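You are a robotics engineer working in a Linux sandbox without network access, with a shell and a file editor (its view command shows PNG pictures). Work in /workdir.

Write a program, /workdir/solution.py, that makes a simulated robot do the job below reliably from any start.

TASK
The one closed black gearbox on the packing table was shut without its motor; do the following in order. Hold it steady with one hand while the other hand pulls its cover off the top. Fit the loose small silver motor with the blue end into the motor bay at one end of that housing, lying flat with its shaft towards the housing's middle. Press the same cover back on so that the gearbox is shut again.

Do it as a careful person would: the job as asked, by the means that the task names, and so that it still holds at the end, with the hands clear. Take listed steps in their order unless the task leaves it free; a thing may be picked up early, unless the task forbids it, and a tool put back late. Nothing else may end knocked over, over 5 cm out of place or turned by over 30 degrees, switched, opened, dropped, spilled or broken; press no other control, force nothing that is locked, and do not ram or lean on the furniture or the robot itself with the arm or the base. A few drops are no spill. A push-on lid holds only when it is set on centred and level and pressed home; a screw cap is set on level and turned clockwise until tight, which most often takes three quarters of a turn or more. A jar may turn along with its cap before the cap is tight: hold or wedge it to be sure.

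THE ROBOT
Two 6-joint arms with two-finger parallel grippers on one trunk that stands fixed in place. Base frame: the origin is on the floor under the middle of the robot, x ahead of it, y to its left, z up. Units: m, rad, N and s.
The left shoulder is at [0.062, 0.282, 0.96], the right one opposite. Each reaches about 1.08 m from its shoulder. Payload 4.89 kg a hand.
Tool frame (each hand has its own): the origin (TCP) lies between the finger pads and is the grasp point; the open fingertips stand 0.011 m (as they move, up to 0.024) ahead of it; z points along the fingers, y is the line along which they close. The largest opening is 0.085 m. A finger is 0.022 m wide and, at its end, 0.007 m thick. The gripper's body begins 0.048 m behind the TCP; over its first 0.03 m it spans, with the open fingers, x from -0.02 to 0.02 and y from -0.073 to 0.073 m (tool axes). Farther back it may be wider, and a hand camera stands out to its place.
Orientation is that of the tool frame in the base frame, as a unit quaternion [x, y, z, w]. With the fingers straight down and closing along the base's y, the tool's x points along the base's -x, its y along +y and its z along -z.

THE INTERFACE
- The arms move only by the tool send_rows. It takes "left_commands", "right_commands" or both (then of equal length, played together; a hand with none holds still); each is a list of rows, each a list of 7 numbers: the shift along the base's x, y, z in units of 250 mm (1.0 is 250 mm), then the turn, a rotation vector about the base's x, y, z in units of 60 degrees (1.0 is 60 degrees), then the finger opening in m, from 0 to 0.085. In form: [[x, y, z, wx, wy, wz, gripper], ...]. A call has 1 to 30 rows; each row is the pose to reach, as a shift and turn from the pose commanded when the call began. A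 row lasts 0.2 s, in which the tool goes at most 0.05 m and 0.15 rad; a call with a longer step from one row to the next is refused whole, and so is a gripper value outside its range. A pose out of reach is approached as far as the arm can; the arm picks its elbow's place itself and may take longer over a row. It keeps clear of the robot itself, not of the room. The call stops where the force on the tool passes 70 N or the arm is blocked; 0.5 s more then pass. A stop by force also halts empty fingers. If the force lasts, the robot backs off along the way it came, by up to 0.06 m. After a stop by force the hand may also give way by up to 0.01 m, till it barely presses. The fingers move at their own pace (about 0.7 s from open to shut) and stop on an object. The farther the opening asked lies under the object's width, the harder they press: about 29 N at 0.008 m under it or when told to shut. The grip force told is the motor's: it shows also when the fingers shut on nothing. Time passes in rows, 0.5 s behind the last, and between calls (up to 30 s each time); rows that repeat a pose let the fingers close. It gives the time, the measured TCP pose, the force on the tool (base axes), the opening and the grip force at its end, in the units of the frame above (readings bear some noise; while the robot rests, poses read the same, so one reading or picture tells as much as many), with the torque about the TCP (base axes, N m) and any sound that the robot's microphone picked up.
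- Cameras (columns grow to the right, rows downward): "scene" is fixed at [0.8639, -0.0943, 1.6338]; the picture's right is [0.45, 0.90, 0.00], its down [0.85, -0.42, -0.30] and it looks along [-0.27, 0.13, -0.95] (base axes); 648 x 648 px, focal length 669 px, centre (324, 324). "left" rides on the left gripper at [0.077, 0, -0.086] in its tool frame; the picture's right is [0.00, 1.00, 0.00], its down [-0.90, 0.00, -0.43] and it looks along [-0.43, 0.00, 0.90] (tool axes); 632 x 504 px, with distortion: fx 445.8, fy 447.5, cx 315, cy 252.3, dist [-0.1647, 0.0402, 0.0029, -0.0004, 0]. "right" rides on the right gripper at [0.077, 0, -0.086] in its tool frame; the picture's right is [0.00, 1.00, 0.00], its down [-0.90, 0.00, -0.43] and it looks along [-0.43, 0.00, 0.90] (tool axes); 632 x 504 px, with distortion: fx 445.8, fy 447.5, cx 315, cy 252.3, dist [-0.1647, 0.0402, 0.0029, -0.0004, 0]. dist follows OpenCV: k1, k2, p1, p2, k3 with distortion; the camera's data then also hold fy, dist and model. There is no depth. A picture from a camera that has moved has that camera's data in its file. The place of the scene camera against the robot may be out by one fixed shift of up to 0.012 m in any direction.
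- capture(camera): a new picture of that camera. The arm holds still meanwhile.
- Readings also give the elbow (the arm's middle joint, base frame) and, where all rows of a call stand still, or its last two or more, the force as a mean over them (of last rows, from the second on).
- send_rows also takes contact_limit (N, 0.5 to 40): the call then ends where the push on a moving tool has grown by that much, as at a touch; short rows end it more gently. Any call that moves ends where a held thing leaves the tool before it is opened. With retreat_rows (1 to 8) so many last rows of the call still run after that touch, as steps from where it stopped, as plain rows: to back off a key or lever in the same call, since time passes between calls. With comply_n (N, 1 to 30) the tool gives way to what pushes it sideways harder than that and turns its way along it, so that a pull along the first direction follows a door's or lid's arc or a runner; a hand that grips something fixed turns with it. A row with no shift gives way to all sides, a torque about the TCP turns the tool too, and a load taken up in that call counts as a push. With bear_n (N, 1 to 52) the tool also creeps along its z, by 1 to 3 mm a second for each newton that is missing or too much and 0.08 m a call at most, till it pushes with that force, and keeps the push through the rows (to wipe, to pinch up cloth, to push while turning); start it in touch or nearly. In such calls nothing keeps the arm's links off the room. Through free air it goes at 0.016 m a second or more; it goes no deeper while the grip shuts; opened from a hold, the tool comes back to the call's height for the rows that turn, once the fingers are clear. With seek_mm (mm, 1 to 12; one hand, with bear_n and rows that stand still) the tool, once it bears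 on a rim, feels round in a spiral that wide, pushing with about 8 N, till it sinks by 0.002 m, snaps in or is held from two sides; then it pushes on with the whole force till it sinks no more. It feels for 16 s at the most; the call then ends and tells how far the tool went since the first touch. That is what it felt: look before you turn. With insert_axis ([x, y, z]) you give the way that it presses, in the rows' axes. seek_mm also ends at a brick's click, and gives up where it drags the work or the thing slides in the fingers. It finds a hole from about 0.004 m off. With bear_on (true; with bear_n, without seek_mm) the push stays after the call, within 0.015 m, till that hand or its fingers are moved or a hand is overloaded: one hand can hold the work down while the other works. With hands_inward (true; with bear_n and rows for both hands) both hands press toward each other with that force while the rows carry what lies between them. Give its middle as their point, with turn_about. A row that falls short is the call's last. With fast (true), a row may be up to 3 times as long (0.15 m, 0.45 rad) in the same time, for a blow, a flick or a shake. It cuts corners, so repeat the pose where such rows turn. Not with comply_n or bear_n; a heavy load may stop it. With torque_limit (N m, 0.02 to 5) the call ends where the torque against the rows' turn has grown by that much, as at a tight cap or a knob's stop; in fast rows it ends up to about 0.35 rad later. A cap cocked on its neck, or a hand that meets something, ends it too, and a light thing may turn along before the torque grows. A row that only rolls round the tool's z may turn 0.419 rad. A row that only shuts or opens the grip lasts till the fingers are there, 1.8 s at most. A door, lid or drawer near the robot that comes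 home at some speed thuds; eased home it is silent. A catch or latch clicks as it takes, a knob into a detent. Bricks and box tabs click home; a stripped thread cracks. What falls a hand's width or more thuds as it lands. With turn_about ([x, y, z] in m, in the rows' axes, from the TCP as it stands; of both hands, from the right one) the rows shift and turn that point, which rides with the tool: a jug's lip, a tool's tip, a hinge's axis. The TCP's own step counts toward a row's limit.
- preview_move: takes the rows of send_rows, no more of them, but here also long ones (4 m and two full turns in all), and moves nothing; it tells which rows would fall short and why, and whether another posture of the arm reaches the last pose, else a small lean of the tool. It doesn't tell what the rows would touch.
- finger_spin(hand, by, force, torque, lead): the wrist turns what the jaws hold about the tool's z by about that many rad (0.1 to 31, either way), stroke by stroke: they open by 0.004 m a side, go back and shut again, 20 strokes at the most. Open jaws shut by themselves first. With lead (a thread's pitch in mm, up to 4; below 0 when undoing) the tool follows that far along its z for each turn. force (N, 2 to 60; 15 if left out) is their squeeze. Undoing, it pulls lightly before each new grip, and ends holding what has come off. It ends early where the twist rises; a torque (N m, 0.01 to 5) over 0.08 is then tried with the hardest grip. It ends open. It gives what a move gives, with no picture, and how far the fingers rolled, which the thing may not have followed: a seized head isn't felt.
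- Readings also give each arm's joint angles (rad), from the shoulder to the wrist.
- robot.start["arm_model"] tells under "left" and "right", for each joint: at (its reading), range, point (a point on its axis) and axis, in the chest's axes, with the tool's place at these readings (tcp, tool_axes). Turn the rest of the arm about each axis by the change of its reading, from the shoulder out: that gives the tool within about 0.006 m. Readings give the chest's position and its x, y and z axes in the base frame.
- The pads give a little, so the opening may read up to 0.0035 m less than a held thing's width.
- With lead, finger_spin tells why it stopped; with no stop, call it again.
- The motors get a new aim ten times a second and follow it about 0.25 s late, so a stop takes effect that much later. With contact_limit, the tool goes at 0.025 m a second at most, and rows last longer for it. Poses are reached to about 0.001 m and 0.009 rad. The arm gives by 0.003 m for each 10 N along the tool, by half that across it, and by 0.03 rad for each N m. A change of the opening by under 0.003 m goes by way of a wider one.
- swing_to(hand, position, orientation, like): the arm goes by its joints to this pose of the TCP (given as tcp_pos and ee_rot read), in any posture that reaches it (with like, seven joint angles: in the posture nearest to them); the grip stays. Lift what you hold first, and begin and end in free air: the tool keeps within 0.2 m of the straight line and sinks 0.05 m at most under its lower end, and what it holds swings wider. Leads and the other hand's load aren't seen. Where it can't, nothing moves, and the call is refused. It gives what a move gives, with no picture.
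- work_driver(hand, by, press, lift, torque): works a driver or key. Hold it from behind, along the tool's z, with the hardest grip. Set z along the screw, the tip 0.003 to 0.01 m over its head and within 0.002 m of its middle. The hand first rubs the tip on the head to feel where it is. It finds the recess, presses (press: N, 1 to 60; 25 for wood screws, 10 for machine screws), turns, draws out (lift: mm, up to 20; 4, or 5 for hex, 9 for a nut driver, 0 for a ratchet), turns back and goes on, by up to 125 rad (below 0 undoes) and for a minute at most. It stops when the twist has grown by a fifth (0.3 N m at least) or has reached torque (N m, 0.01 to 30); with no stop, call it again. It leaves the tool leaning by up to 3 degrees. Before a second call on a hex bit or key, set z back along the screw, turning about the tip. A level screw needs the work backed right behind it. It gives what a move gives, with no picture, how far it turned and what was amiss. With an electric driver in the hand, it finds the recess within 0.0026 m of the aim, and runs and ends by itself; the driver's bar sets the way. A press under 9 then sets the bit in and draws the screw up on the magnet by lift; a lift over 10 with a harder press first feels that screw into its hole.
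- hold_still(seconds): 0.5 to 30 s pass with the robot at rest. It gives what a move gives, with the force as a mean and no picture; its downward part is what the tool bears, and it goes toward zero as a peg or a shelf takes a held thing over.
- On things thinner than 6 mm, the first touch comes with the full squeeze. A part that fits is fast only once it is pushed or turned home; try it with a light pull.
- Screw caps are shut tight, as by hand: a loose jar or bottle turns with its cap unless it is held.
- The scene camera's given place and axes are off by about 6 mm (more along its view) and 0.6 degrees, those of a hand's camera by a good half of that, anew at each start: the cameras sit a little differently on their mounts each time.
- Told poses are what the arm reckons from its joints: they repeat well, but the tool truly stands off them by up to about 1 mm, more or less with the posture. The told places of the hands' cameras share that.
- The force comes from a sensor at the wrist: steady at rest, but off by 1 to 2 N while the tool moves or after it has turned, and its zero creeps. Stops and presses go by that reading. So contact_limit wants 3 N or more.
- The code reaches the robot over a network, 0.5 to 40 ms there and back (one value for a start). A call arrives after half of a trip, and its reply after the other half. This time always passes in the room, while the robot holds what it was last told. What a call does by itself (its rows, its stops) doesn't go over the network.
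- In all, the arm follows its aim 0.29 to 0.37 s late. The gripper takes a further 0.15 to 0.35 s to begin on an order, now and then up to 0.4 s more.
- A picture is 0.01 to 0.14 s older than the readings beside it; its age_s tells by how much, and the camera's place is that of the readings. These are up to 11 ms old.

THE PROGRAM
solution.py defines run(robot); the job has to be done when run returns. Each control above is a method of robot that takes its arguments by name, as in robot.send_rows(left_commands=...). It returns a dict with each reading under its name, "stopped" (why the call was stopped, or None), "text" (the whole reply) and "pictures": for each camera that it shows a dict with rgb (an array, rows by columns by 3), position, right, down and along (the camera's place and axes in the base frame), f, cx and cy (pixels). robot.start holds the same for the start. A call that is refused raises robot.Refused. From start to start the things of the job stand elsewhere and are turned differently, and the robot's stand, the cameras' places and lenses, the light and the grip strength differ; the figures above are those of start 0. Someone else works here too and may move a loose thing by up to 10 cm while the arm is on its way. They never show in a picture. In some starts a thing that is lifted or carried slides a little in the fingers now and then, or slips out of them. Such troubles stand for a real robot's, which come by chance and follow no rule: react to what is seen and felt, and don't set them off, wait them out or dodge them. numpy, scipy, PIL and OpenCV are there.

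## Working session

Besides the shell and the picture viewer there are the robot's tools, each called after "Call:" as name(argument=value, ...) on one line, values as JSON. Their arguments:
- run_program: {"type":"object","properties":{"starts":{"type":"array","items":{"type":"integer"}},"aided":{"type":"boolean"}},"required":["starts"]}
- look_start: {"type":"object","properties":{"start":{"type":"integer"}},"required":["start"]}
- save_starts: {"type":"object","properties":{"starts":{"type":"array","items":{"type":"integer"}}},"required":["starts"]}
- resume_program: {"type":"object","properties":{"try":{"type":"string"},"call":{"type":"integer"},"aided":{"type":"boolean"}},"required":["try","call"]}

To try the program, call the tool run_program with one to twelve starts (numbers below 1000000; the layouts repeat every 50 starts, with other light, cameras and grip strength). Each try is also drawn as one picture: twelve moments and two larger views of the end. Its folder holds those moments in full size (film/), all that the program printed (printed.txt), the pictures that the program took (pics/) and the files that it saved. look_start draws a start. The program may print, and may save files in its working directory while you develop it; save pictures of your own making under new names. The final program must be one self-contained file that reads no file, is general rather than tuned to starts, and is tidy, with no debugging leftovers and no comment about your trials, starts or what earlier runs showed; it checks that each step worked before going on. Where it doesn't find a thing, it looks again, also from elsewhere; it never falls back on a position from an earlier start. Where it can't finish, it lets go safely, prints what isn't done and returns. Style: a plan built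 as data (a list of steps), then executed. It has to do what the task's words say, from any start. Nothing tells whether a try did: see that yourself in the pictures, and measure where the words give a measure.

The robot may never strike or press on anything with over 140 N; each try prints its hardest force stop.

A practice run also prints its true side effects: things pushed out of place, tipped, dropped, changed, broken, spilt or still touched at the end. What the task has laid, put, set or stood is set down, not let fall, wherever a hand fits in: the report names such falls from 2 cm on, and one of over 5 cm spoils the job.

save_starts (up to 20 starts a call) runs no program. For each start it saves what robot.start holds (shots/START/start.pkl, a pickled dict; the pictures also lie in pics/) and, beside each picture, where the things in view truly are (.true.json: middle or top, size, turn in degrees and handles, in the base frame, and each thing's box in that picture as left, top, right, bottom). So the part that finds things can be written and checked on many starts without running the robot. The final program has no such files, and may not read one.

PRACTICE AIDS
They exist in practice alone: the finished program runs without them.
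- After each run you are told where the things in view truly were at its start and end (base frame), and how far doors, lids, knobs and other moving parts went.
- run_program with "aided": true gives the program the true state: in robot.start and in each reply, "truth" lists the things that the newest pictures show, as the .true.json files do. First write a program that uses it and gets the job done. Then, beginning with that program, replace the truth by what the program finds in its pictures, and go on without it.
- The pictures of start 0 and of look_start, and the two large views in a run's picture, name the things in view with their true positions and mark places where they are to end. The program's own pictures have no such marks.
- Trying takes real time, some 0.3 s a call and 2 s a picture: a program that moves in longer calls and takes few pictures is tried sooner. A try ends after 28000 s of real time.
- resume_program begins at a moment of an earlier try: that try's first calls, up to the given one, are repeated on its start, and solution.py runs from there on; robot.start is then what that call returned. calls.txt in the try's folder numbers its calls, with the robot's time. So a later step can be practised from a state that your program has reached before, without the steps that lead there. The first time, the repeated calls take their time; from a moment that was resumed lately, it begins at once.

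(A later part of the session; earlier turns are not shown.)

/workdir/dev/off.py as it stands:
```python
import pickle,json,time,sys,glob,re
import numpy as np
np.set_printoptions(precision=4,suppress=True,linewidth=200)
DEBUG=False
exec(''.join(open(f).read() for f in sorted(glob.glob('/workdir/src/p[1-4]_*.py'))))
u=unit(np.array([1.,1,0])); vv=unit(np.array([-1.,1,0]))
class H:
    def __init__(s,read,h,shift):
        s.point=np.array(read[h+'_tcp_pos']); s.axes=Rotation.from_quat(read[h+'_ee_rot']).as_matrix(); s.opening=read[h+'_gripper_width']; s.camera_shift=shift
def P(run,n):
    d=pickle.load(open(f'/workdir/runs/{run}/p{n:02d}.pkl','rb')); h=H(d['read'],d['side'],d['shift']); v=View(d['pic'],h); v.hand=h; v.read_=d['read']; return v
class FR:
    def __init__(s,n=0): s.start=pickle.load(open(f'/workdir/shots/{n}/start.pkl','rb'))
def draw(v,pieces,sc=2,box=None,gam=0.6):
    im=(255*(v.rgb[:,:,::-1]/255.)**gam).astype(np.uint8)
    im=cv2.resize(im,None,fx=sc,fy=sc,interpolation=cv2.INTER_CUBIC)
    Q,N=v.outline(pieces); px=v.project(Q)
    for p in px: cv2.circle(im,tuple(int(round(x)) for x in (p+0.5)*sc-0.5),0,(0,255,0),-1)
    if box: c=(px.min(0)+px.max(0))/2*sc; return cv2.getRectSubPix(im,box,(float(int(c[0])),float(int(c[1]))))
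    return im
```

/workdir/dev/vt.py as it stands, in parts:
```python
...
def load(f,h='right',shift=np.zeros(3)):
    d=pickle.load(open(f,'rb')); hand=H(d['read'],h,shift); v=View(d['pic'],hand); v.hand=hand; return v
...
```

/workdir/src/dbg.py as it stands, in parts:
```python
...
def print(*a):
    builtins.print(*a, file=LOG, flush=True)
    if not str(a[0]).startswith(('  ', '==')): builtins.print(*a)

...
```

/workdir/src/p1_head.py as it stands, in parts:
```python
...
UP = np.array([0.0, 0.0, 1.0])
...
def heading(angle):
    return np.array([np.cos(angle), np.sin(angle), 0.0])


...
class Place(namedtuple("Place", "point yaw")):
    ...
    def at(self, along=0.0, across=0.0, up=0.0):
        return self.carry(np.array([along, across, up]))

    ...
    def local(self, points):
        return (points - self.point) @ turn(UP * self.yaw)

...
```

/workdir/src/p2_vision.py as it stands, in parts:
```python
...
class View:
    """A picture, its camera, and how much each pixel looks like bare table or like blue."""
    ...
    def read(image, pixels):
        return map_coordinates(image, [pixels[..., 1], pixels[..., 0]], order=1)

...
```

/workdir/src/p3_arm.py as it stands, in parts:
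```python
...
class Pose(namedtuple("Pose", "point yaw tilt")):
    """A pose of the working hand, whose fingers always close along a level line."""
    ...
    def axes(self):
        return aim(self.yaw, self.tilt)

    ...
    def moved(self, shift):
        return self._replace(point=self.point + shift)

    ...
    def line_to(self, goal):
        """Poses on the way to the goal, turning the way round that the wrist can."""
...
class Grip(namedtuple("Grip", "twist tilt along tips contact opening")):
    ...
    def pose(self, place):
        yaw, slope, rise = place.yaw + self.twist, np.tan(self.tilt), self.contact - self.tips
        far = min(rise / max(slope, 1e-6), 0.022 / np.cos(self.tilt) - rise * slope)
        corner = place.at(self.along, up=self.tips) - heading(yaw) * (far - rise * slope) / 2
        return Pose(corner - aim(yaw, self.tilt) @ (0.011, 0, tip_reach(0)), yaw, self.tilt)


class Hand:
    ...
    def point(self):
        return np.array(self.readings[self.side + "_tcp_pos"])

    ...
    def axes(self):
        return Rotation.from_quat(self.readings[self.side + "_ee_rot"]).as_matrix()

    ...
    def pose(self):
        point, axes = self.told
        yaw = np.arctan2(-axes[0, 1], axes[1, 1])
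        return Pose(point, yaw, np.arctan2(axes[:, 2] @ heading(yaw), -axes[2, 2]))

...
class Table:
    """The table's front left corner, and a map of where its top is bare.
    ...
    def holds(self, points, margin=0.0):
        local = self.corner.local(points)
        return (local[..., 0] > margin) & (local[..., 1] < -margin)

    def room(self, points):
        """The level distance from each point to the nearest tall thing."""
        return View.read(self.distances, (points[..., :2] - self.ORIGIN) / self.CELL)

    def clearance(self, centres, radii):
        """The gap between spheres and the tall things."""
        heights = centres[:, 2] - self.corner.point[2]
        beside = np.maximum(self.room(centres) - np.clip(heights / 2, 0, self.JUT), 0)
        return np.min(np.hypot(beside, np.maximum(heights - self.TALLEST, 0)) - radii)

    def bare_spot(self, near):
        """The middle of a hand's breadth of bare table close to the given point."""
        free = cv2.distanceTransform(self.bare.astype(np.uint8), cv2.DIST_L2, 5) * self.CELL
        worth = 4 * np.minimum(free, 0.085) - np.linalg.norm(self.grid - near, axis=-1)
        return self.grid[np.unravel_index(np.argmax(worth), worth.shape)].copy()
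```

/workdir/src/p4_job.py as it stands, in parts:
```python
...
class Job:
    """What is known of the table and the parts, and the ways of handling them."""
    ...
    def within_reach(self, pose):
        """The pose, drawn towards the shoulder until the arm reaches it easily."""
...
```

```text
truly, at the start (base frame, m): closed gearbox middle [0.855, -0.147, 0.765], turned 45.0 degrees; toy motor middle [0.747, -0.093, 0.768], turned 170.0 degrees; motor bay top [0.828, -0.175, 0.762], turned 45.0 degrees; top left spares cabinet drawer middle [0.861, 0.218, 1.008], slid to 0.0 (shut 0.0, open 0.125); second left spares cabinet drawer middle [0.861, 0.218, 0.935], slid to 0.0 (shut 0.0, open 0.125); top second spares cabinet drawer middle [0.929, 0.15, 1.008], slid to 0.0 (shut 0.0, open 0.125); third left spares cabinet drawer middle [0.861, 0.218, 0.862], slid to 0.0 (shut 0.0, open 0.125); second second spares cabinet drawer middle [0.929, 0.15, 0.935], slid to 0.0 (shut 0.0, open 0.125); third second spares cabinet drawer middle [0.929, 0.15, 0.862], slid to 0.0 (shut 0.0, open 0.125); gearbox cover middle [0.855, -0.147, 0.776], turned 45.0 degrees; bottom left spares cabinet drawer middle [0.861, 0.218, 0.789], slid to 0.0 (shut 0.0, open 0.125); top third spares cabinet drawer middle [0.998, 0.081, 1.008], slid to 0.0 (shut 0.0, open 0.125); second third spares cabinet drawer middle [0.998, 0.081, 0.935], slid to 0.0 (shut 0.0, open 0.125); bottom second spares cabinet drawer middle [0.929, 0.15, 0.789], slid to 0.0 (shut 0.0, open 0.125)
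truly, at the end (base frame, m): closed gearbox middle [0.858, -0.147, 0.765], turned 45.0 degrees; toy motor middle [0.831, -0.174, 0.77], turned 46.0 degrees; motor bay top [0.83, -0.175, 0.762], turned 45.0 degrees; gearbox cover middle [0.858, -0.147, 0.776], turned 45.0 degrees; second right spares cabinet drawer middle [1.067, 0.013, 0.935], slid to 0.0 (shut 0.0, open 0.125); second third spares cabinet drawer middle [0.998, 0.081, 0.935], slid to 0.0 (shut 0.0, open 0.125); third right spares cabinet drawer middle [1.067, 0.013, 0.862], slid to 0.0 (shut 0.0, open 0.125); toothed rack middle [0.97, 0.052, 0.775], turned -29.0 degrees; third third spares cabinet drawer middle [0.998, 0.081, 0.862], slid to 0.0 (shut 0.0, open 0.125); top right spares cabinet drawer middle [1.067, 0.013, 1.008], slid to 0.0 (shut 0.0, open 0.125); top third spares cabinet drawer middle [0.998, 0.081, 1.008], slid to 0.0 (shut 0.0, open 0.125); bottom right spares cabinet drawer middle [1.067, 0.013, 0.789], slid to 0.0 (shut 0.0, open 0.125); bottom third spares cabinet drawer middle [0.998, 0.081, 0.789], slid to 0.0 (shut 0.0, open 0.125); toothed rack middle [0.997, 0.075, 0.775], turned -52.0 degrees; second second spares cabinet drawer middle [0.929, 0.15, 0.935], slid to 0.0 (shut 0.0, open 0.125); third second spares cabinet drawer middle [0.929, 0.15, 0.862], slid to 0.0 (shut 0.0, open 0.125)
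truly, parts that move: top left spares cabinet drawer slides from 0 (shut) to 125 (open) mm: 0 at the start, 0 to 0 on the way, 0 at the end; second left spares cabinet drawer slides from 0 (shut) to 125 (open) mm: 0 at the start, 0 to 0 on the way, 0 at the end; top second spares cabinet drawer slides from 0 (shut) to 125 (open) mm: 0 at the start, 0 to 0 on the way, 0 at the end; third left spares cabinet drawer slides from 0 (shut) to 125 (open) mm: 0 at the start, 0 to 0 on the way, 0 at the end; second second spares cabinet drawer slides from 0 (shut) to 125 (open) mm: 0 at the start, 0 to 0 on the way, 0 at the end; third second spares cabinet drawer slides from 0 (shut) to 125 (open) mm: 0 at the start, 0 to 0 on the way, 0 at the end; bottom left spares cabinet drawer slides from 0 (shut) to 125 (open) mm: 0 at the start, 0 to 0 on the way, 0 at the end; top third spares cabinet drawer slides from 0 (shut) to 125 (open) mm: 0 at the start, 0 to 0 on the way, 0 at the end
The motor is fitted and the gearbox is shut.

start 4232: the program ran to its end; ended at 37 s after 28 calls; force stops 0; side effects: none; picture: runs/031_start4232/film.png
truly, at the start (base frame, m): closed gearbox middle [0.758, 0.02, 0.765], turned 45.0 degrees; toy motor middle [0.86, 0.014, 0.768], turned -86.0 degrees; motor bay top [0.731, -0.008, 0.762], turned 45.0 degrees; top left spares cabinet drawer middle [0.932, 0.218, 1.008], slid to 0.0 (shut 0.0, open 0.125); second left spares cabinet drawer middle [0.932, 0.218, 0.935], slid to 0.0 (shut 0.0, open 0.125); gearbox cover middle [0.758, 0.02, 0.776], turned 45.0 degrees; third left spares cabinet drawer middle [0.932, 0.218, 0.862], slid to 0.0 (shut 0.0, open 0.125); bottom left spares cabinet drawer middle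 [0.932, 0.218, 0.789], slid to 0.0 (shut 0.0, open 0.125); top second spares cabinet drawer middle [1.0, 0.149, 1.008], slid to 0.0 (shut 0.0, open 0.125); second second spares cabinet drawer middle [1.0, 0.149, 0.935], slid to 0.0 (shut 0.0, open 0.125)
truly, at the end (base frame, m): closed gearbox middle [0.758, 0.02, 0.765], turned 45.0 degrees; toy motor middle [0.86, 0.014, 0.768], turned -86.0 degrees; motor bay top [0.731, -0.008, 0.762], turned 45.0 degrees
truly, parts that move: top left spares cabinet drawer slides from 0 (shut) to 125 (open) mm: 0 at the start, 0 to 0 on the way, 0 at the end; second left spares cabinet drawer slides from 0 (shut) to 125 (open) mm: 0 at the start, 0 to 0 on the way, 0 at the end; third left spares cabinet drawer slides from 0 (shut) to 125 (open) mm: 0 at the start, 0 to 0 on the way, 0 at the end; bottom left spares cabinet drawer slides from 0 (shut) to 125 (open) mm: 0 at the start, 0 to 0 on the way, 0 at the end; top second spares cabinet drawer slides from 0 (shut) to 125 (open) mm: 0 at the start, 0 to 0 on the way, 0 at the end; second second spares cabinet drawer slides from 0 (shut) to 125 (open) mm: 0 at the start, 0 to 0 on the way, 0 at the end
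Could not gauge the table: there is no free way for the right hand.
Could not gauge the table: there is no free way for the right hand.
Could not gauge the table: there is no free way for the right hand.
Could not gauge the table: there is no free way for the right hand.
Could not gauge the table: there is no free way for the right hand.
Could not gauge the table: there is no free way for the right hand.
Could not gauge the table: there is no free way for the right hand.
Could not gauge the table: there is no free way for the right hand.
Not done: gauge the table, choose the work site, find the gearbox and the motor, ready the holding hand, clear the work site, bring the gearbox to the holding hand, hold the housing, pull the cover off, clear the motor bay, put the motor into its bay, seat the motor, press the cover back on, put the gearbox back, withdraw the hand.

start 4283: the program ran to its end; ended at 259 s after 151 calls; force stops 0; side effects: none; picture: runs/031_start4283/film.png
truly, at the start (base frame, m): closed gearbox middle [0.788, -0.151, 0.765], turned 45.0 degrees; toy motor middle [0.678, -0.133, 0.768], turned -116.0 degrees; motor bay top [0.76, -0.178, 0.762], turned 45.0 degrees; second left spares cabinet drawer middle [0.825, 0.183, 0.935], slid to 0.0 (shut 0.0, open 0.125); third left spares cabinet drawer middle [0.825, 0.183, 0.862], slid to 0.0 (shut 0.0, open 0.125); bottom left spares cabinet drawer middle [0.825, 0.183, 0.789], slid to 0.0 (shut 0.0, open 0.125); third second spares cabinet drawer middle [0.894, 0.114, 0.862], slid to 0.0 (shut 0.0, open 0.125); bottom second spares cabinet drawer middle [0.894, 0.114, 0.789], slid to 0.0 (shut 0.0, open 0.125); gearbox cover middle [0.788, -0.151, 0.776], turned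 45.0 degrees; third third spares cabinet drawer middle [0.963, 0.046, 0.862], slid to 0.0 (shut 0.0, open 0.125)
truly, at the end (base frame, m): closed gearbox middle [0.789, -0.148, 0.765], turned 45.0 degrees; toy motor middle [0.762, -0.175, 0.77], turned 44.0 degrees; motor bay top [0.761, -0.175, 0.762], turned 45.0 degrees; gearbox cover middle [0.789, -0.148, 0.776], turned 45.0 degrees; second third spares cabinet drawer middle [0.963, 0.046, 0.935], slid to 0.0 (shut 0.0, open 0.125); toothed rack middle [0.934, 0.016, 0.775], turned -29.0 degrees; third third spares cabinet drawer middle [0.963, 0.046, 0.862], slid to 0.0 (shut 0.0, open 0.125); third right spares cabinet drawer middle [1.031, -0.023, 0.862], slid to 0.0 (shut 0.0, open 0.125); second second spares cabinet drawer middle [0.894, 0.114, 0.935], slid to 0.0 (shut 0.0, open 0.125); third second spares cabinet drawer middle [0.894, 0.114, 0.862], slid to 0.0 (shut 0.0, open 0.125); bottom third spares cabinet drawer middle [0.963, 0.046, 0.789], slid to 0.0 (shut 0.0, open 0.125); toothed rack middle [0.962, 0.039, 0.775], turned -52.0 degrees; top second spares cabinet drawer middle [0.894, 0.114, 1.008], slid to 0.0 (shut 0.0, open 0.125); bottom right spares cabinet drawer middle [1.031, -0.023, 0.789], slid to 0.0 (shut 0.0, open 0.125); bottom second spares cabinet drawer middle [0.894, 0.114, 0.789], slid to 0.0 (shut 0.0, open 0.125); second left spares cabinet drawer middle [0.825, 0.183, 0.935], slid to 0.0 (shut 0.0, open 0.125)
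truly, parts that move: second left spares cabinet drawer slides from 0 (shut) to 125 (open) mm: 0 at the start, 0 to 0 on the way, 0 at the end; third left spares cabinet drawer slides from 0 (shut) to 125 (open) mm: 0 at the start, 0 to 0 on the way, 0 at the end; bottom left spares cabinet drawer slides from 0 (shut) to 125 (open) mm: 0 at the start, 0 to 0 on the way, 0 at the end; third second spares cabinet drawer slides from 0 (shut) to 125 (open) mm: 0 at the start, 0 to 0 on the way, 0 at the end; bottom second spares cabinet drawer slides from 0 (shut) to 125 (open) mm: 0 at the start, 0 to 0 on the way, 0 at the end; third third spares cabinet drawer slides from 0 (shut) to 125 (open) mm: 0 at the start, 0 to 0 on the way, 0 at the end; top left spares cabinet drawer slides from 0 (shut) to 125 (open) mm: 0 at the start, 0 to 0 on the way, 0 at the end; top second spares cabinet drawer slides from 0 (shut) to 125 (open) mm: 0 at the start, 0 to 0 on the way, 0 at the end
The motor is fitted and the gearbox is shut.

start 4334: the program ran to its end; ended at 285 s after 174 calls; force stops 0; side effects: none; picture: runs/031_start4334/film.png
truly, at the start (base frame, m): closed gearbox middle [0.914, -0.277, 0.765], turned 45.0 degrees; toy motor middle [0.952, -0.173, 0.768], turned 102.0 degrees; motor bay top [0.886, -0.305, 0.762], turned 45.0 degrees; top left spares cabinet drawer middle [0.896, 0.112, 1.008], slid to 0.0 (shut 0.0, open 0.125); second left spares cabinet drawer middle [0.896, 0.112, 0.935], slid to 0.0 (shut 0.0, open 0.125); third left spares cabinet drawer middle [0.896, 0.112, 0.862], slid to 0.0 (shut 0.0, open 0.125); bottom left spares cabinet drawer middle [0.896, 0.112, 0.789], slid to 0.0 (shut 0.0, open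 0.125); top second spares cabinet drawer middle [0.965, 0.043, 1.008], slid to 0.0 (shut 0.0, open 0.125); second second spares cabinet drawer middle [0.965, 0.043, 0.935], slid to 0.0 (shut 0.0, open 0.125); gearbox cover middle [0.914, -0.277, 0.776], turned 45.0 degrees; third second spares cabinet drawer middle [0.965, 0.043, 0.862], slid to 0.0 (shut 0.0, open 0.125)
truly, at the end (base frame, m): closed gearbox middle [0.917, -0.275, 0.765], turned 45.0 degrees; motor bay top [0.889, -0.303, 0.762], turned 45.0 degrees; gearbox cover middle [0.917, -0.275, 0.776], turned 45.0 degrees; second right spares cabinet drawer middle [1.102, -0.094, 0.935], slid to 0.0 (shut 0.0, open 0.125); third right spares cabinet drawer middle [1.102, -0.094, 0.862], slid to 0.0 (shut 0.0, open 0.125); top right spares cabinet drawer middle [1.102, -0.094, 1.008], slid to 0.0 (shut 0.0, open 0.125); second third spares cabinet drawer middle [1.033, -0.025, 0.935], slid to 0.0 (shut 0.0, open 0.125); toothed rack middle [1.005, -0.055, 0.775], turned -29.0 degrees; third third spares cabinet drawer middle [1.033, -0.025, 0.862], slid to 0.0 (shut 0.0, open 0.125); top third spares cabinet drawer middle [1.033, -0.025, 1.008], slid to 0.0 (shut 0.0, open 0.125); bottom right spares cabinet drawer middle [1.102, -0.094, 0.789], slid to 0.0 (shut 0.0, open 0.125); bottom third spares cabinet drawer middle [1.033, -0.025, 0.789], slid to 0.0 (shut 0.0, open 0.125); toothed rack middle [1.033, -0.032, 0.775], turned -52.0 degrees; second second spares cabinet drawer middle [0.965, 0.043, 0.935], slid to 0.0 (shut 0.0, open 0.125); third second spares cabinet drawer middle [0.965, 0.043, 0.862], slid to 0.0 (shut 0.0, open 0.125); top second spares cabinet drawer middle [0.965, 0.043,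 1.008], slid to 0.0 (shut 0.0, open 0.125)
truly, parts that move: top left spares cabinet drawer slides from 0 (shut) to 125 (open) mm: 0 at the start, 0 to 0 on the way, 0 at the end; second left spares cabinet drawer slides from 0 (shut) to 125 (open) mm: 0 at the start, 0 to 0 on the way, 0 at the end; third left spares cabinet drawer slides from 0 (shut) to 125 (open) mm: 0 at the start, 0 to 0 on the way, 0 at the end; bottom left spares cabinet drawer slides from 0 (shut) to 125 (open) mm: 0 at the start, 0 to 0 on the way, 0 at the end; top second spares cabinet drawer slides from 0 (shut) to 125 (open) mm: 0 at the start, 0 to 0 on the way, 0 at the end; second second spares cabinet drawer slides from 0 (shut) to 125 (open) mm: 0 at the start, 0 to 0 on the way, 0 at the end; third second spares cabinet drawer slides from 0 (shut) to 125 (open) mm: 0 at the start, 0 to 0 on the way, 0 at the end; bottom second spares cabinet drawer slides from 0 (shut) to 125 (open) mm: 0 at the start, 0 to 0 on the way, 0 at the end
The motor is fitted and the gearbox is shut.

start 4385: the program ran to its end; ended at 243 s after 150 calls; force stops 0; side effects: none; picture: runs/031_start4385/film.png
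truly, at the start (base frame, m): closed gearbox middle [0.779, -0.071, 0.765], turned 45.0 degrees; toy motor middle [0.875, -0.092, 0.768], turned 137.0 degrees; motor bay top [0.751, -0.099, 0.762], turned 45.0 degrees; top left spares cabinet drawer middle [0.861, 0.218, 1.008], slid to 0.0 (shut 0.0, open 0.125); second left spares cabinet drawer middle [0.861, 0.218, 0.935], slid to 0.0 (shut 0.0, open 0.125); third left spares cabinet drawer middle [0.861, 0.218, 0.862], slid to 0.0 (shut 0.0, open 0.125); top second spares cabinet drawer middle [0.929, 0.15, 1.008], slid to 0.0 (shut 0.0, open 0.125); gearbox cover middle [0.779, -0.071, 0.776], turned 45.0 degrees; second second spares cabinet drawer middle [0.929, 0.15, 0.935], slid to 0.0 (shut 0.0, open 0.125); bottom left spares cabinet drawer middle [0.861, 0.218, 0.789], slid to 0.0 (shut 0.0, open 0.125); third second spares cabinet drawer middle [0.929, 0.15, 0.862], slid to 0.0 (shut 0.0, open 0.125)
truly, at the end (base frame, m): closed gearbox middle [0.78, -0.068, 0.765], turned 46.0 degrees; motor bay top [0.753, -0.096, 0.762], turned 46.0 degrees; gearbox cover middle [0.78, -0.068, 0.776], turned 46.0 degrees; second third spares cabinet drawer middle [0.998, 0.081, 0.935], slid to 0.0 (shut 0.0, open 0.125); second second spares cabinet drawer middle [0.929, 0.15, 0.935], slid to 0.0 (shut 0.0, open 0.125); toothed rack middle [0.97, 0.052, 0.775], turned -29.0 degrees; third third spares cabinet drawer middle [0.998, 0.081, 0.862], slid to 0.0 (shut 0.0, open 0.125); third second spares cabinet drawer middle [0.929, 0.15, 0.862], slid to 0.0 (shut 0.0, open 0.125); top second spares cabinet drawer middle [0.929, 0.15, 1.008], slid to 0.0 (shut 0.0, open 0.125); bottom third spares cabinet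 drawer middle [0.998, 0.081, 0.789], slid to 0.0 (shut 0.0, open 0.125); bottom second spares cabinet drawer middle [0.929, 0.15, 0.789], slid to 0.0 (shut 0.0, open 0.125); toothed rack middle [0.997, 0.075, 0.775], turned -52.0 degrees; second left spares cabinet drawer middle [0.861, 0.218, 0.935], slid to 0.0 (shut 0.0, open 0.125); third right spares cabinet drawer middle [1.067, 0.013, 0.862], slid to 0.0 (shut 0.0, open 0.125); third left spares cabinet drawer middle [0.861, 0.218, 0.862], slid to 0.0 (shut 0.0, open 0.125); top left spares cabinet drawer middle [0.861, 0.218, 1.008], slid to 0.0 (shut 0.0, open 0.125)
truly, parts that move: top left spares cabinet drawer slides from 0 (shut) to 125 (open) mm: 0 at the start, 0 to 0 on the way, 0 at the end; second left spares cabinet drawer slides from 0 (shut) to 125 (open) mm: 0 at the start, 0 to 0 on the way, 0 at the end; third left spares cabinet drawer slides from 0 (shut) to 125 (open) mm: 0 at the start, 0 to 0 on the way, 0 at the end; top second spares cabinet drawer slides from 0 (shut) to 125 (open) mm: 0 at the start, 0 to 0 on the way, 0 at the end; second second spares cabinet drawer slides from 0 (shut) to 125 (open) mm: 0 at the start, 0 to 0 on the way, 0 at the end; bottom left spares cabinet drawer slides from 0 (shut) to 125 (open) mm: 0 at the start, 0 to 0 on the way, 0 at the end; third second spares cabinet drawer slides from 0 (shut) to 125 (open) mm: 0 at the start, 0 to 0 on the way, 0 at the end; bottom second spares cabinet drawer slides from 0 (shut) to 125 (open) mm: 0 at the start, 0 to 0 on the way, 0 at the end
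The motor is fitted and the gearbox is shut.

start 4437: the program ran to its end; ended at 247 s after 147 calls; force stops 0; side effects: none; picture: runs/031_start4437/film.png
truly, at the start (base frame, m): closed gearbox middle [0.866, -0.087, 0.765], turned 45.0 degrees; toy motor middle [0.739, 0.109, 0.768], turned -55.0 degrees; motor bay top [0.838, -0.115, 0.762], turned 45.0 degrees; top left spares cabinet drawer middle [0.931, 0.218, 1.008], slid to 0.0 (shut 0.0, open 0.125); second left spares cabinet drawer middle [0.931, 0.218, 0.935], slid to 0.0 (shut 0.0, open 0.125); third left spares cabinet drawer middle [0.931, 0.218, 0.862], slid to 0.0 (shut 0.0, open 0.125); bottom left spares cabinet drawer middle [0.931, 0.218, 0.789], slid to 0.0 (shut 0.0, open 0.125); top second spares cabinet drawer middle [1.0, 0.15, 1.008], slid to 0.0 (shut 0.0, open 0.125); second second spares cabinet drawer middle [1.0, 0.15, 0.935], slid to 0.0 (shut 0.0, open 0.125); third second spares cabinet drawer middle [1.0, 0.15, 0.862], slid to 0.0 (shut 0.0, open 0.125); bottom second spares cabinet drawer middle [1.0, 0.15, 0.789], slid to 0.0 (shut 0.0, open 0.125)
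truly, at the end (base frame, m): closed gearbox middle [0.867, -0.087, 0.765], turned 45.0 degrees; toy motor middle [0.84, -0.113, 0.77], turned 45.0 degrees; motor bay top [0.84, -0.114, 0.762], turned 45.0 degrees; gearbox cover middle [0.867, -0.087, 0.776], turned 45.0 degrees; toothed rack middle [1.04, 0.052, 0.775], turned -29.0 degrees; second third spares cabinet drawer middle [1.069, 0.081, 0.935], slid to 0.0 (shut 0.0, open 0.125); third third spares cabinet drawer middle [1.069, 0.081, 0.862], slid to 0.0 (shut 0.0, open 0.125); second second spares cabinet drawer middle [1.0, 0.15, 0.935], slid to 0.0 (shut 0.0, open 0.125); third second spares cabinet drawer middle [1.0, 0.15, 0.862], slid to 0.0 (shut 0.0, open 0.125); top third spares cabinet drawer middle [1.069, 0.081, 1.008], slid to 0.0 (shut 0.0, open 0.125); top second spares cabinet drawer middle [1.0, 0.15, 1.008], slid to 0.0 (shut 0.0, open 0.125); second right spares cabinet drawer middle [1.137, 0.013, 0.935], slid to 0.0 (shut 0.0, open 0.125); bottom third spares cabinet drawer middle [1.069, 0.081, 0.789], slid to 0.0 (shut 0.0, open 0.125); third right spares cabinet drawer middle [1.137, 0.013, 0.862], slid to 0.0 (shut 0.0, open 0.125); toothed rack middle [1.068, 0.075, 0.775], turned -52.0 degrees; bottom second spares cabinet drawer middle [1.0, 0.15, 0.789], slid to 0.0 (shut 0.0, open 0.125)
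truly, parts that move: top left spares cabinet drawer slides from 0 (shut) to 125 (open) mm: 0 at the start, 0 to 0 on the way, 0 at the end; second left spares cabinet drawer slides from 0 (shut) to 125 (open) mm: 0 at the start, 0 to 0 on the way, 0 at the end; third left spares cabinet drawer slides from 0 (shut) to 125 (open) mm: 0 at the start, 0 to 0 on the way, 0 at the end; bottom left spares cabinet drawer slides from 0 (shut) to 125 (open) mm: 0 at the start, 0 to 0 on the way, 0 at the end; top second spares cabinet drawer slides from 0 (shut) to 125 (open) mm: 0 at the start, 0 to 0 on the way, 0 at the end; second second spares cabinet drawer slides from 0 (shut) to 125 (open) mm: 0 at the start, 0 to 0 on the way, 0 at the end; third second spares cabinet drawer slides from 0 (shut) to 125 (open) mm: 0 at the start, 0 to 0 on the way, 0 at the end; bottom second spares cabinet drawer slides from 0 (shut) to 125 (open) mm: 0 at the start, 0 to 0 on the way, 0 at the end
The motor is fitted and the gearbox is shut.

start 4488: the program ran to its end; ended at 278 s after 170 calls; force stops 0; side effects: none; picture: runs/031_start4488/film.png
truly, at the start (base frame, m): closed gearbox middle [0.908, -0.201, 0.765], turned 45.0 degrees; toy motor middle [0.815, 0.039, 0.768], turned -173.0 degrees; motor bay top [0.88, -0.228, 0.762], turned 45.0 degrees; top left spares cabinet drawer middle [0.896, 0.183, 1.008], slid to 0.0 (shut 0.0, open 0.125); second left spares cabinet drawer middle [0.896, 0.183, 0.935], slid to 0.0 (shut 0.0, open 0.125); third left spares cabinet drawer middle [0.896, 0.183, 0.862], slid to 0.0 (shut 0.0, open 0.125); gearbox cover middle [0.908, -0.201, 0.776], turned 45.0 degrees; bottom left spares cabinet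 drawer middle [0.896, 0.183, 0.789], slid to 0.0 (shut 0.0, open 0.125); top second spares cabinet drawer middle [0.965, 0.114, 1.008], slid to 0.0 (shut 0.0, open 0.125); second second spares cabinet drawer middle [0.965, 0.114, 0.935], slid to 0.0 (shut 0.0, open 0.125); third second spares cabinet drawer middle [0.965, 0.114, 0.862], slid to 0.0 (shut 0.0, open 0.125)
truly, at the end (base frame, m): closed gearbox middle [0.909, -0.2, 0.765], turned 45.0 degrees; toy motor middle [0.882, -0.227, 0.77], turned 45.0 degrees; motor bay top [0.881, -0.228, 0.762], turned 45.0 degrees; gearbox cover middle [0.909, -0.2, 0.776], turned 45.0 degrees; second right spares cabinet drawer middle [1.102, -0.023, 0.935], slid to 0.0 (shut 0.0, open 0.125); third right spares cabinet drawer middle [1.102, -0.023, 0.862], slid to 0.0 (shut 0.0, open 0.125); second third spares cabinet drawer middle [1.033, 0.046, 0.935], slid to 0.0 (shut 0.0, open 0.125); top right spares cabinet drawer middle [1.102, -0.023, 1.008], slid to 0.0 (shut 0.0, open 0.125); toothed rack middle [1.005, 0.016, 0.775], turned -29.0 degrees; third third spares cabinet drawer middle [1.033, 0.046, 0.862], slid to 0.0 (shut 0.0, open 0.125); top third spares cabinet drawer middle [1.033, 0.046, 1.008], slid to 0.0 (shut 0.0, open 0.125); bottom right spares cabinet drawer middle [1.102, -0.023, 0.789], slid to 0.0 (shut 0.0, open 0.125); bottom third spares cabinet drawer middle [1.033, 0.046, 0.789], slid to 0.0 (shut 0.0, open 0.125); toothed rack middle [1.033, 0.039, 0.775], turned -52.0 degrees; second second spares cabinet drawer middle [0.965, 0.114, 0.935], slid to 0.0 (shut 0.0, open 0.125); third second spares cabinet drawer middle [0.965, 0.114, 0.862], slid to 0.0 (shut 0.0, open 0.125)
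truly, parts that move: top left spares cabinet drawer slides from 0 (shut) to 125 (open) mm: 0 at the start, 0 to 0 on the way, 0 at the end; second left spares cabinet drawer slides from 0 (shut) to 125 (open) mm: 0 at the start, 0 to 0 on the way, 0 at the end; third left spares cabinet drawer slides from 0 (shut) to 125 (open) mm: 0 at the start, 0 to 0 on the way, 0 at the end; bottom left spares cabinet drawer slides from 0 (shut) to 125 (open) mm: 0 at the start, 0 to 0 on the way, 0 at the end; top second spares cabinet drawer slides from 0 (shut) to 125 (open) mm: 0 at the start, 0 to 0 on the way, 0 at the end; second second spares cabinet drawer slides from 0 (shut) to 125 (open) mm: 0 at the start, 0 to 0 on the way, 0 at the end; third second spares cabinet drawer slides from 0 (shut) to 125 (open) mm: 0 at the start, 0 to 0 on the way, 0 at the end; bottom second spares cabinet drawer slides from 0 (shut) to 125 (open) mm: 0 at the start, 0 to 0 on the way, 0 at the end
The motor is fitted and the gearbox is shut.

start 4539: the program ran to its end; ended at 277 s after 177 calls; force stops 0; side effects: none; picture: runs/031_start4539/film.png
truly, at the start (base frame, m): closed gearbox middle [0.735, -0.099, 0.765], turned 45.0 degrees; toy motor middle [0.641, -0.053, 0.768], turned 108.0 degrees; motor bay top [0.708, -0.126, 0.762], turned 45.0 degrees; top left spares cabinet drawer middle [0.825, 0.183, 1.008], slid to 0.0 (shut 0.0, open 0.125); second left spares cabinet drawer middle [0.825, 0.183, 0.935], slid to 0.0 (shut 0.0, open 0.125); third left spares cabinet drawer middle [0.825, 0.183, 0.862], slid to 0.0 (shut 0.0, open 0.125); top second spares cabinet drawer middle [0.894, 0.114, 1.008], slid to 0.0 (shut 0.0, open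 0.125); second second spares cabinet drawer middle [0.894, 0.114, 0.935], slid to 0.0 (shut 0.0, open 0.125); bottom left spares cabinet drawer middle [0.825, 0.183, 0.789], slid to 0.0 (shut 0.0, open 0.125); third second spares cabinet drawer middle [0.894, 0.114, 0.862], slid to 0.0 (shut 0.0, open 0.125); gearbox cover middle [0.735, -0.099, 0.776], turned 45.0 degrees; bottom second spares cabinet drawer middle [0.894, 0.114, 0.789], slid to 0.0 (shut 0.0, open 0.125); third third spares cabinet drawer middle [0.963, 0.046, 0.862], slid to 0.0 (shut 0.0, open 0.125); bottom third spares cabinet drawer middle [0.963, 0.046, 0.789], slid to 0.0 (shut 0.0, open 0.125)
truly, at the end (base frame, m): closed gearbox middle [0.737, -0.1, 0.765], turned 45.0 degrees; toy motor middle [0.71, -0.127, 0.77], turned 44.0 degrees; motor bay top [0.71, -0.127, 0.762], turned 45.0 degrees; gearbox cover middle [0.737, -0.1, 0.776], turned 44.0 degrees; second second spares cabinet drawer middle [0.894, 0.114, 0.935], slid to 0.0 (shut 0.0, open 0.125); toothed rack middle [0.934, 0.016, 0.775], turned -29.0 degrees; third second spares cabinet drawer middle [0.894, 0.114, 0.862], slid to 0.0 (shut 0.0, open 0.125); third third spares cabinet drawer middle [0.963, 0.046, 0.862], slid to 0.0 (shut 0.0, open 0.125); top second spares cabinet drawer middle [0.894, 0.114, 1.008], slid to 0.0 (shut 0.0, open 0.125); bottom second spares cabinet drawer middle [0.894, 0.114, 0.789], slid to 0.0 (shut 0.0, open 0.125); second left spares cabinet drawer middle [0.825, 0.183, 0.935], slid to 0.0 (shut 0.0, open 0.125); bottom third spares cabinet drawer middle [0.963, 0.046, 0.789], slid to 0.0 (shut 0.0, open 0.125); third left spares cabinet drawer middle [0.825, 0.183, 0.862], slid to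 0.0 (shut 0.0, open 0.125); toothed rack middle [0.962, 0.039, 0.775], turned -52.0 degrees; top left spares cabinet drawer middle [0.825, 0.183, 1.008], slid to 0.0 (shut 0.0, open 0.125); bottom left spares cabinet drawer middle [0.825, 0.183, 0.789], slid to 0.0 (shut 0.0, open 0.125)
truly, parts that move: top left spares cabinet drawer slides from 0 (shut) to 125 (open) mm: 0 at the start, 0 to 0 on the way, 0 at the end; second left spares cabinet drawer slides from 0 (shut) to 125 (open) mm: 0 at the start, 0 to 0 on the way, 0 at the end; third left spares cabinet drawer slides from 0 (shut) to 125 (open) mm: 0 at the start, 0 to 0 on the way, 0 at the end; top second spares cabinet drawer slides from 0 (shut) to 125 (open) mm: 0 at the start, 0 to 0 on the way, 0 at the end; second second spares cabinet drawer slides from 0 (shut) to 125 (open) mm: 0 at the start, 0 to 0 on the way, 0 at the end; bottom left spares cabinet drawer slides from 0 (shut) to 125 (open) mm: 0 at the start, 0 to 0 on the way, 0 at the end; third second spares cabinet drawer slides from 0 (shut) to 125 (open) mm: 0 at the start, 0 to 0 on the way, 0 at the end; bottom second spares cabinet drawer slides from 0 (shut) to 125 (open) mm: 0 at the start, 0 to 0 on the way, 0 at the end
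Could not put the gearbox back: the gearbox slipped out of the fingers.
Could not put the gearbox back: the gearbox slipped out of the fingers.
The motor is fitted and the gearbox is shut.
```

```bash
cd /workdir; ls runs/031_start4232/pics; cat runs/031_start4232/calls.txt | head -14; cat runs/031_start4232/pics/*left.json | head -c 900
```

```text
000_left.json
000_left.png
000_right.json
000_right.png
000_scene.json
000_scene.png
005_left.json
005_left.png
1 1.9 s send_rows
2 4.0 s send_rows
3 5.5 s send_rows
4 5.5 s capture
5 8.2 s send_rows
6 9.5 s send_rows
7 10.9 s send_rows
8 11.9 s send_rows
9 13.3 s send_rows
10 14.6 s send_rows
11 15.7 s send_rows
12 16.9 s send_rows
13 18.3 s send_rows
14 19.4 s send_rows
{"position": [0.506, 0.2783, 1.0646], "right": [0.0015, 1.0, 0.0003], "down": [0.9016, -0.0015, 0.4326], "along": [0.4326, -0.0004, -0.9016], "f": 445.8, "cx": 315.0, "cy": 252.3, "fy": 447.5, "dist": [-0.1647, 0.0402, 0.0029, -0.0004, 0], "model": "radial", "age_s": 0.033}{"position": [0.4433, 0.2197, 1.2365], "right": [0.0013, 1.0, 0.0007], "down": [0.9015, -0.0015, 0.4328], "along": [0.4328, 0.0, -0.9015], "f": 445.8, "cx": 315.0, "cy": 252.3, "fy": 447.5, "dist": [-0.1647, 0.0402, 0.0029, -0.0004, 0], "model": "radial", "age_s": 0.02}
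```

View /workdir/runs/031_start4232/pics/005_left.png

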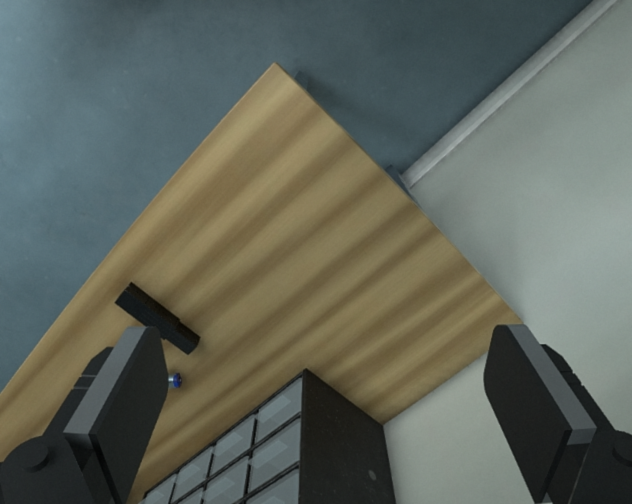

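```bash
cd /workdir && cat > dev/t31.py <<'EOF'
exec(open('/workdir/dev/off.py').read())
from PIL import Image
def L(run,name,side='left',opening=0.085):
    d=json.load(open(f'/workdir/runs/{run}/pics/{name}.json')); d['rgb']=np.array(Image.open(f'/workdir/runs/{run}/pics/{name}.png').convert('RGB'))
    class h: pass
    cam=np.column_stack([d['right'],d['down'],d['along']]); mount=Rotation.from_matrix(np.column_stack([[0,1,0],[-.9016,0,-.4326],[-.4326,0,.9016]])).as_matrix()
    h.axes=Rotation.from_matrix(cam).as_matrix()@mount.T; h.point=np.array(d['position'])-h.axes@[0.077,0,-0.086]; h.opening=opening; h.camera_shift=np.zeros(3)
    return View(d,h)
if __name__=='__main__':
    v=L('031_start4232','005_left'); t=Table(v,0.76); print(t.corner, t.corner.point@u, t.corner.point@vv)
    for k in range(3):
        spot=t.bare_spot(t.corner.at(0.13,-0.14-0.07*k)); print(spot,t.corner.local(spot),t.room(spot[None]))
    im=np.dstack([t.bare*255,(t.distances==0)*255,t.holds(t.grid)*120]).astype(np.uint8)
    cv2.imwrite('/workdir/dev/o.png',np.hstack([im,cv2.resize((np.clip(np.dstack([v.wood,v.tint,v.seen]),0,1)*255).astype(np.uint8),(750,600))]))
EOF
python3 dev/t31.py
```

```text
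Place(point=array([0.462, 0.18 , 0.76 ]), yaw=np.float64(0.7853981633974483)) 0.4539625535217634 -0.1994041122946063
[0.654 0.174 0.76 ] [ 0.1315 -0.14    0.    ] [0.1752]
[0.702 0.123 0.76 ] [ 0.1294 -0.21    0.    ] [0.1056]
[0.717 0.111 0.76 ] [ 0.1315 -0.2291  0.    ] [0.087]
```

```bash
cd /workdir && cat > dev/t32.py <<'EOF'
__name__='x'
exec(open('/workdir/dev/t31.py').read())
v=L('031_start4232','005_left'); t=Table(v,0.76)
d=json.load(open('/workdir/runs/031_start4232/pics/000_right.json')); p=np.array(d['position'])+[0.077,0,-0.086]; print('right start',p)
job=Job(FR(32)); job.table=t
job.left.readings['left_tcp_pos']=list(t.corner.at(0.2,0.15,0.35))
start=Pose(np.array([p[0],p[1],1.15]),0,0)
spot=t.bare_spot(t.corner.at(0.13,-0.14)); goal=job.within_reach(Pose(spot+UP*0.2,t.corner.yaw+np.pi/2,0))
print(t.corner.local(start.point),goal,job.clearance(start,.085),job.clearance(goal,.085))
def in_front(pose):
    depth = t.corner.local(pose.point)[0]
    return pose.moved(-heading(t.corner.yaw) * max(depth - 0.1, 0.0))
for vias in ([], [in_front(start)], [in_front(goal)], [in_front(start), in_front(goal)]):
    legs=[a.line_to(b) for a,b in zip([start]+vias,vias+[goal])]
    print([l is None for l in legs], np.array([job.clearance(q,.085) for l in legs if l for q in l]).round(3))
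EOF
python3 dev/t32.py
```

```text
right start [ 0.7068 -0.3732  1.0147]
[-0.2181 -0.5643  0.39  ] Pose(point=array([0.654, 0.174, 0.96 ]), yaw=np.float64(2.356194490192345), tilt=0) 0.1914246715426157 0.05431552344560623
[False] [ 0.176  0.164  0.155  0.145  0.131  0.116  0.1    0.077  0.052  0.027  0.004 -0.004 -0.018 -0.019 -0.    -0.002 -0.006  0.013  0.033  0.054]
[False, False] [ 0.191  0.176  0.164  0.155  0.145  0.131  0.116  0.1    0.077  0.052  0.027  0.004 -0.004 -0.018 -0.019 -0.    -0.002 -0.006  0.013  0.033  0.054]
[False, False] [ 0.178  0.167  0.159  0.151  0.139  0.125  0.109  0.089  0.066  0.043  0.022  0.008 -0.003 -0.019 -0.     0.018  0.005  0.013  0.033  0.054  0.054  0.054]
[False, False, False] [ 0.191  0.178  0.167  0.159  0.151  0.139  0.125  0.109  0.089  0.066  0.043  0.022  0.008 -0.003 -0.019 -0.     0.018  0.005  0.013  0.033  0.054  0.054  0.054]
```

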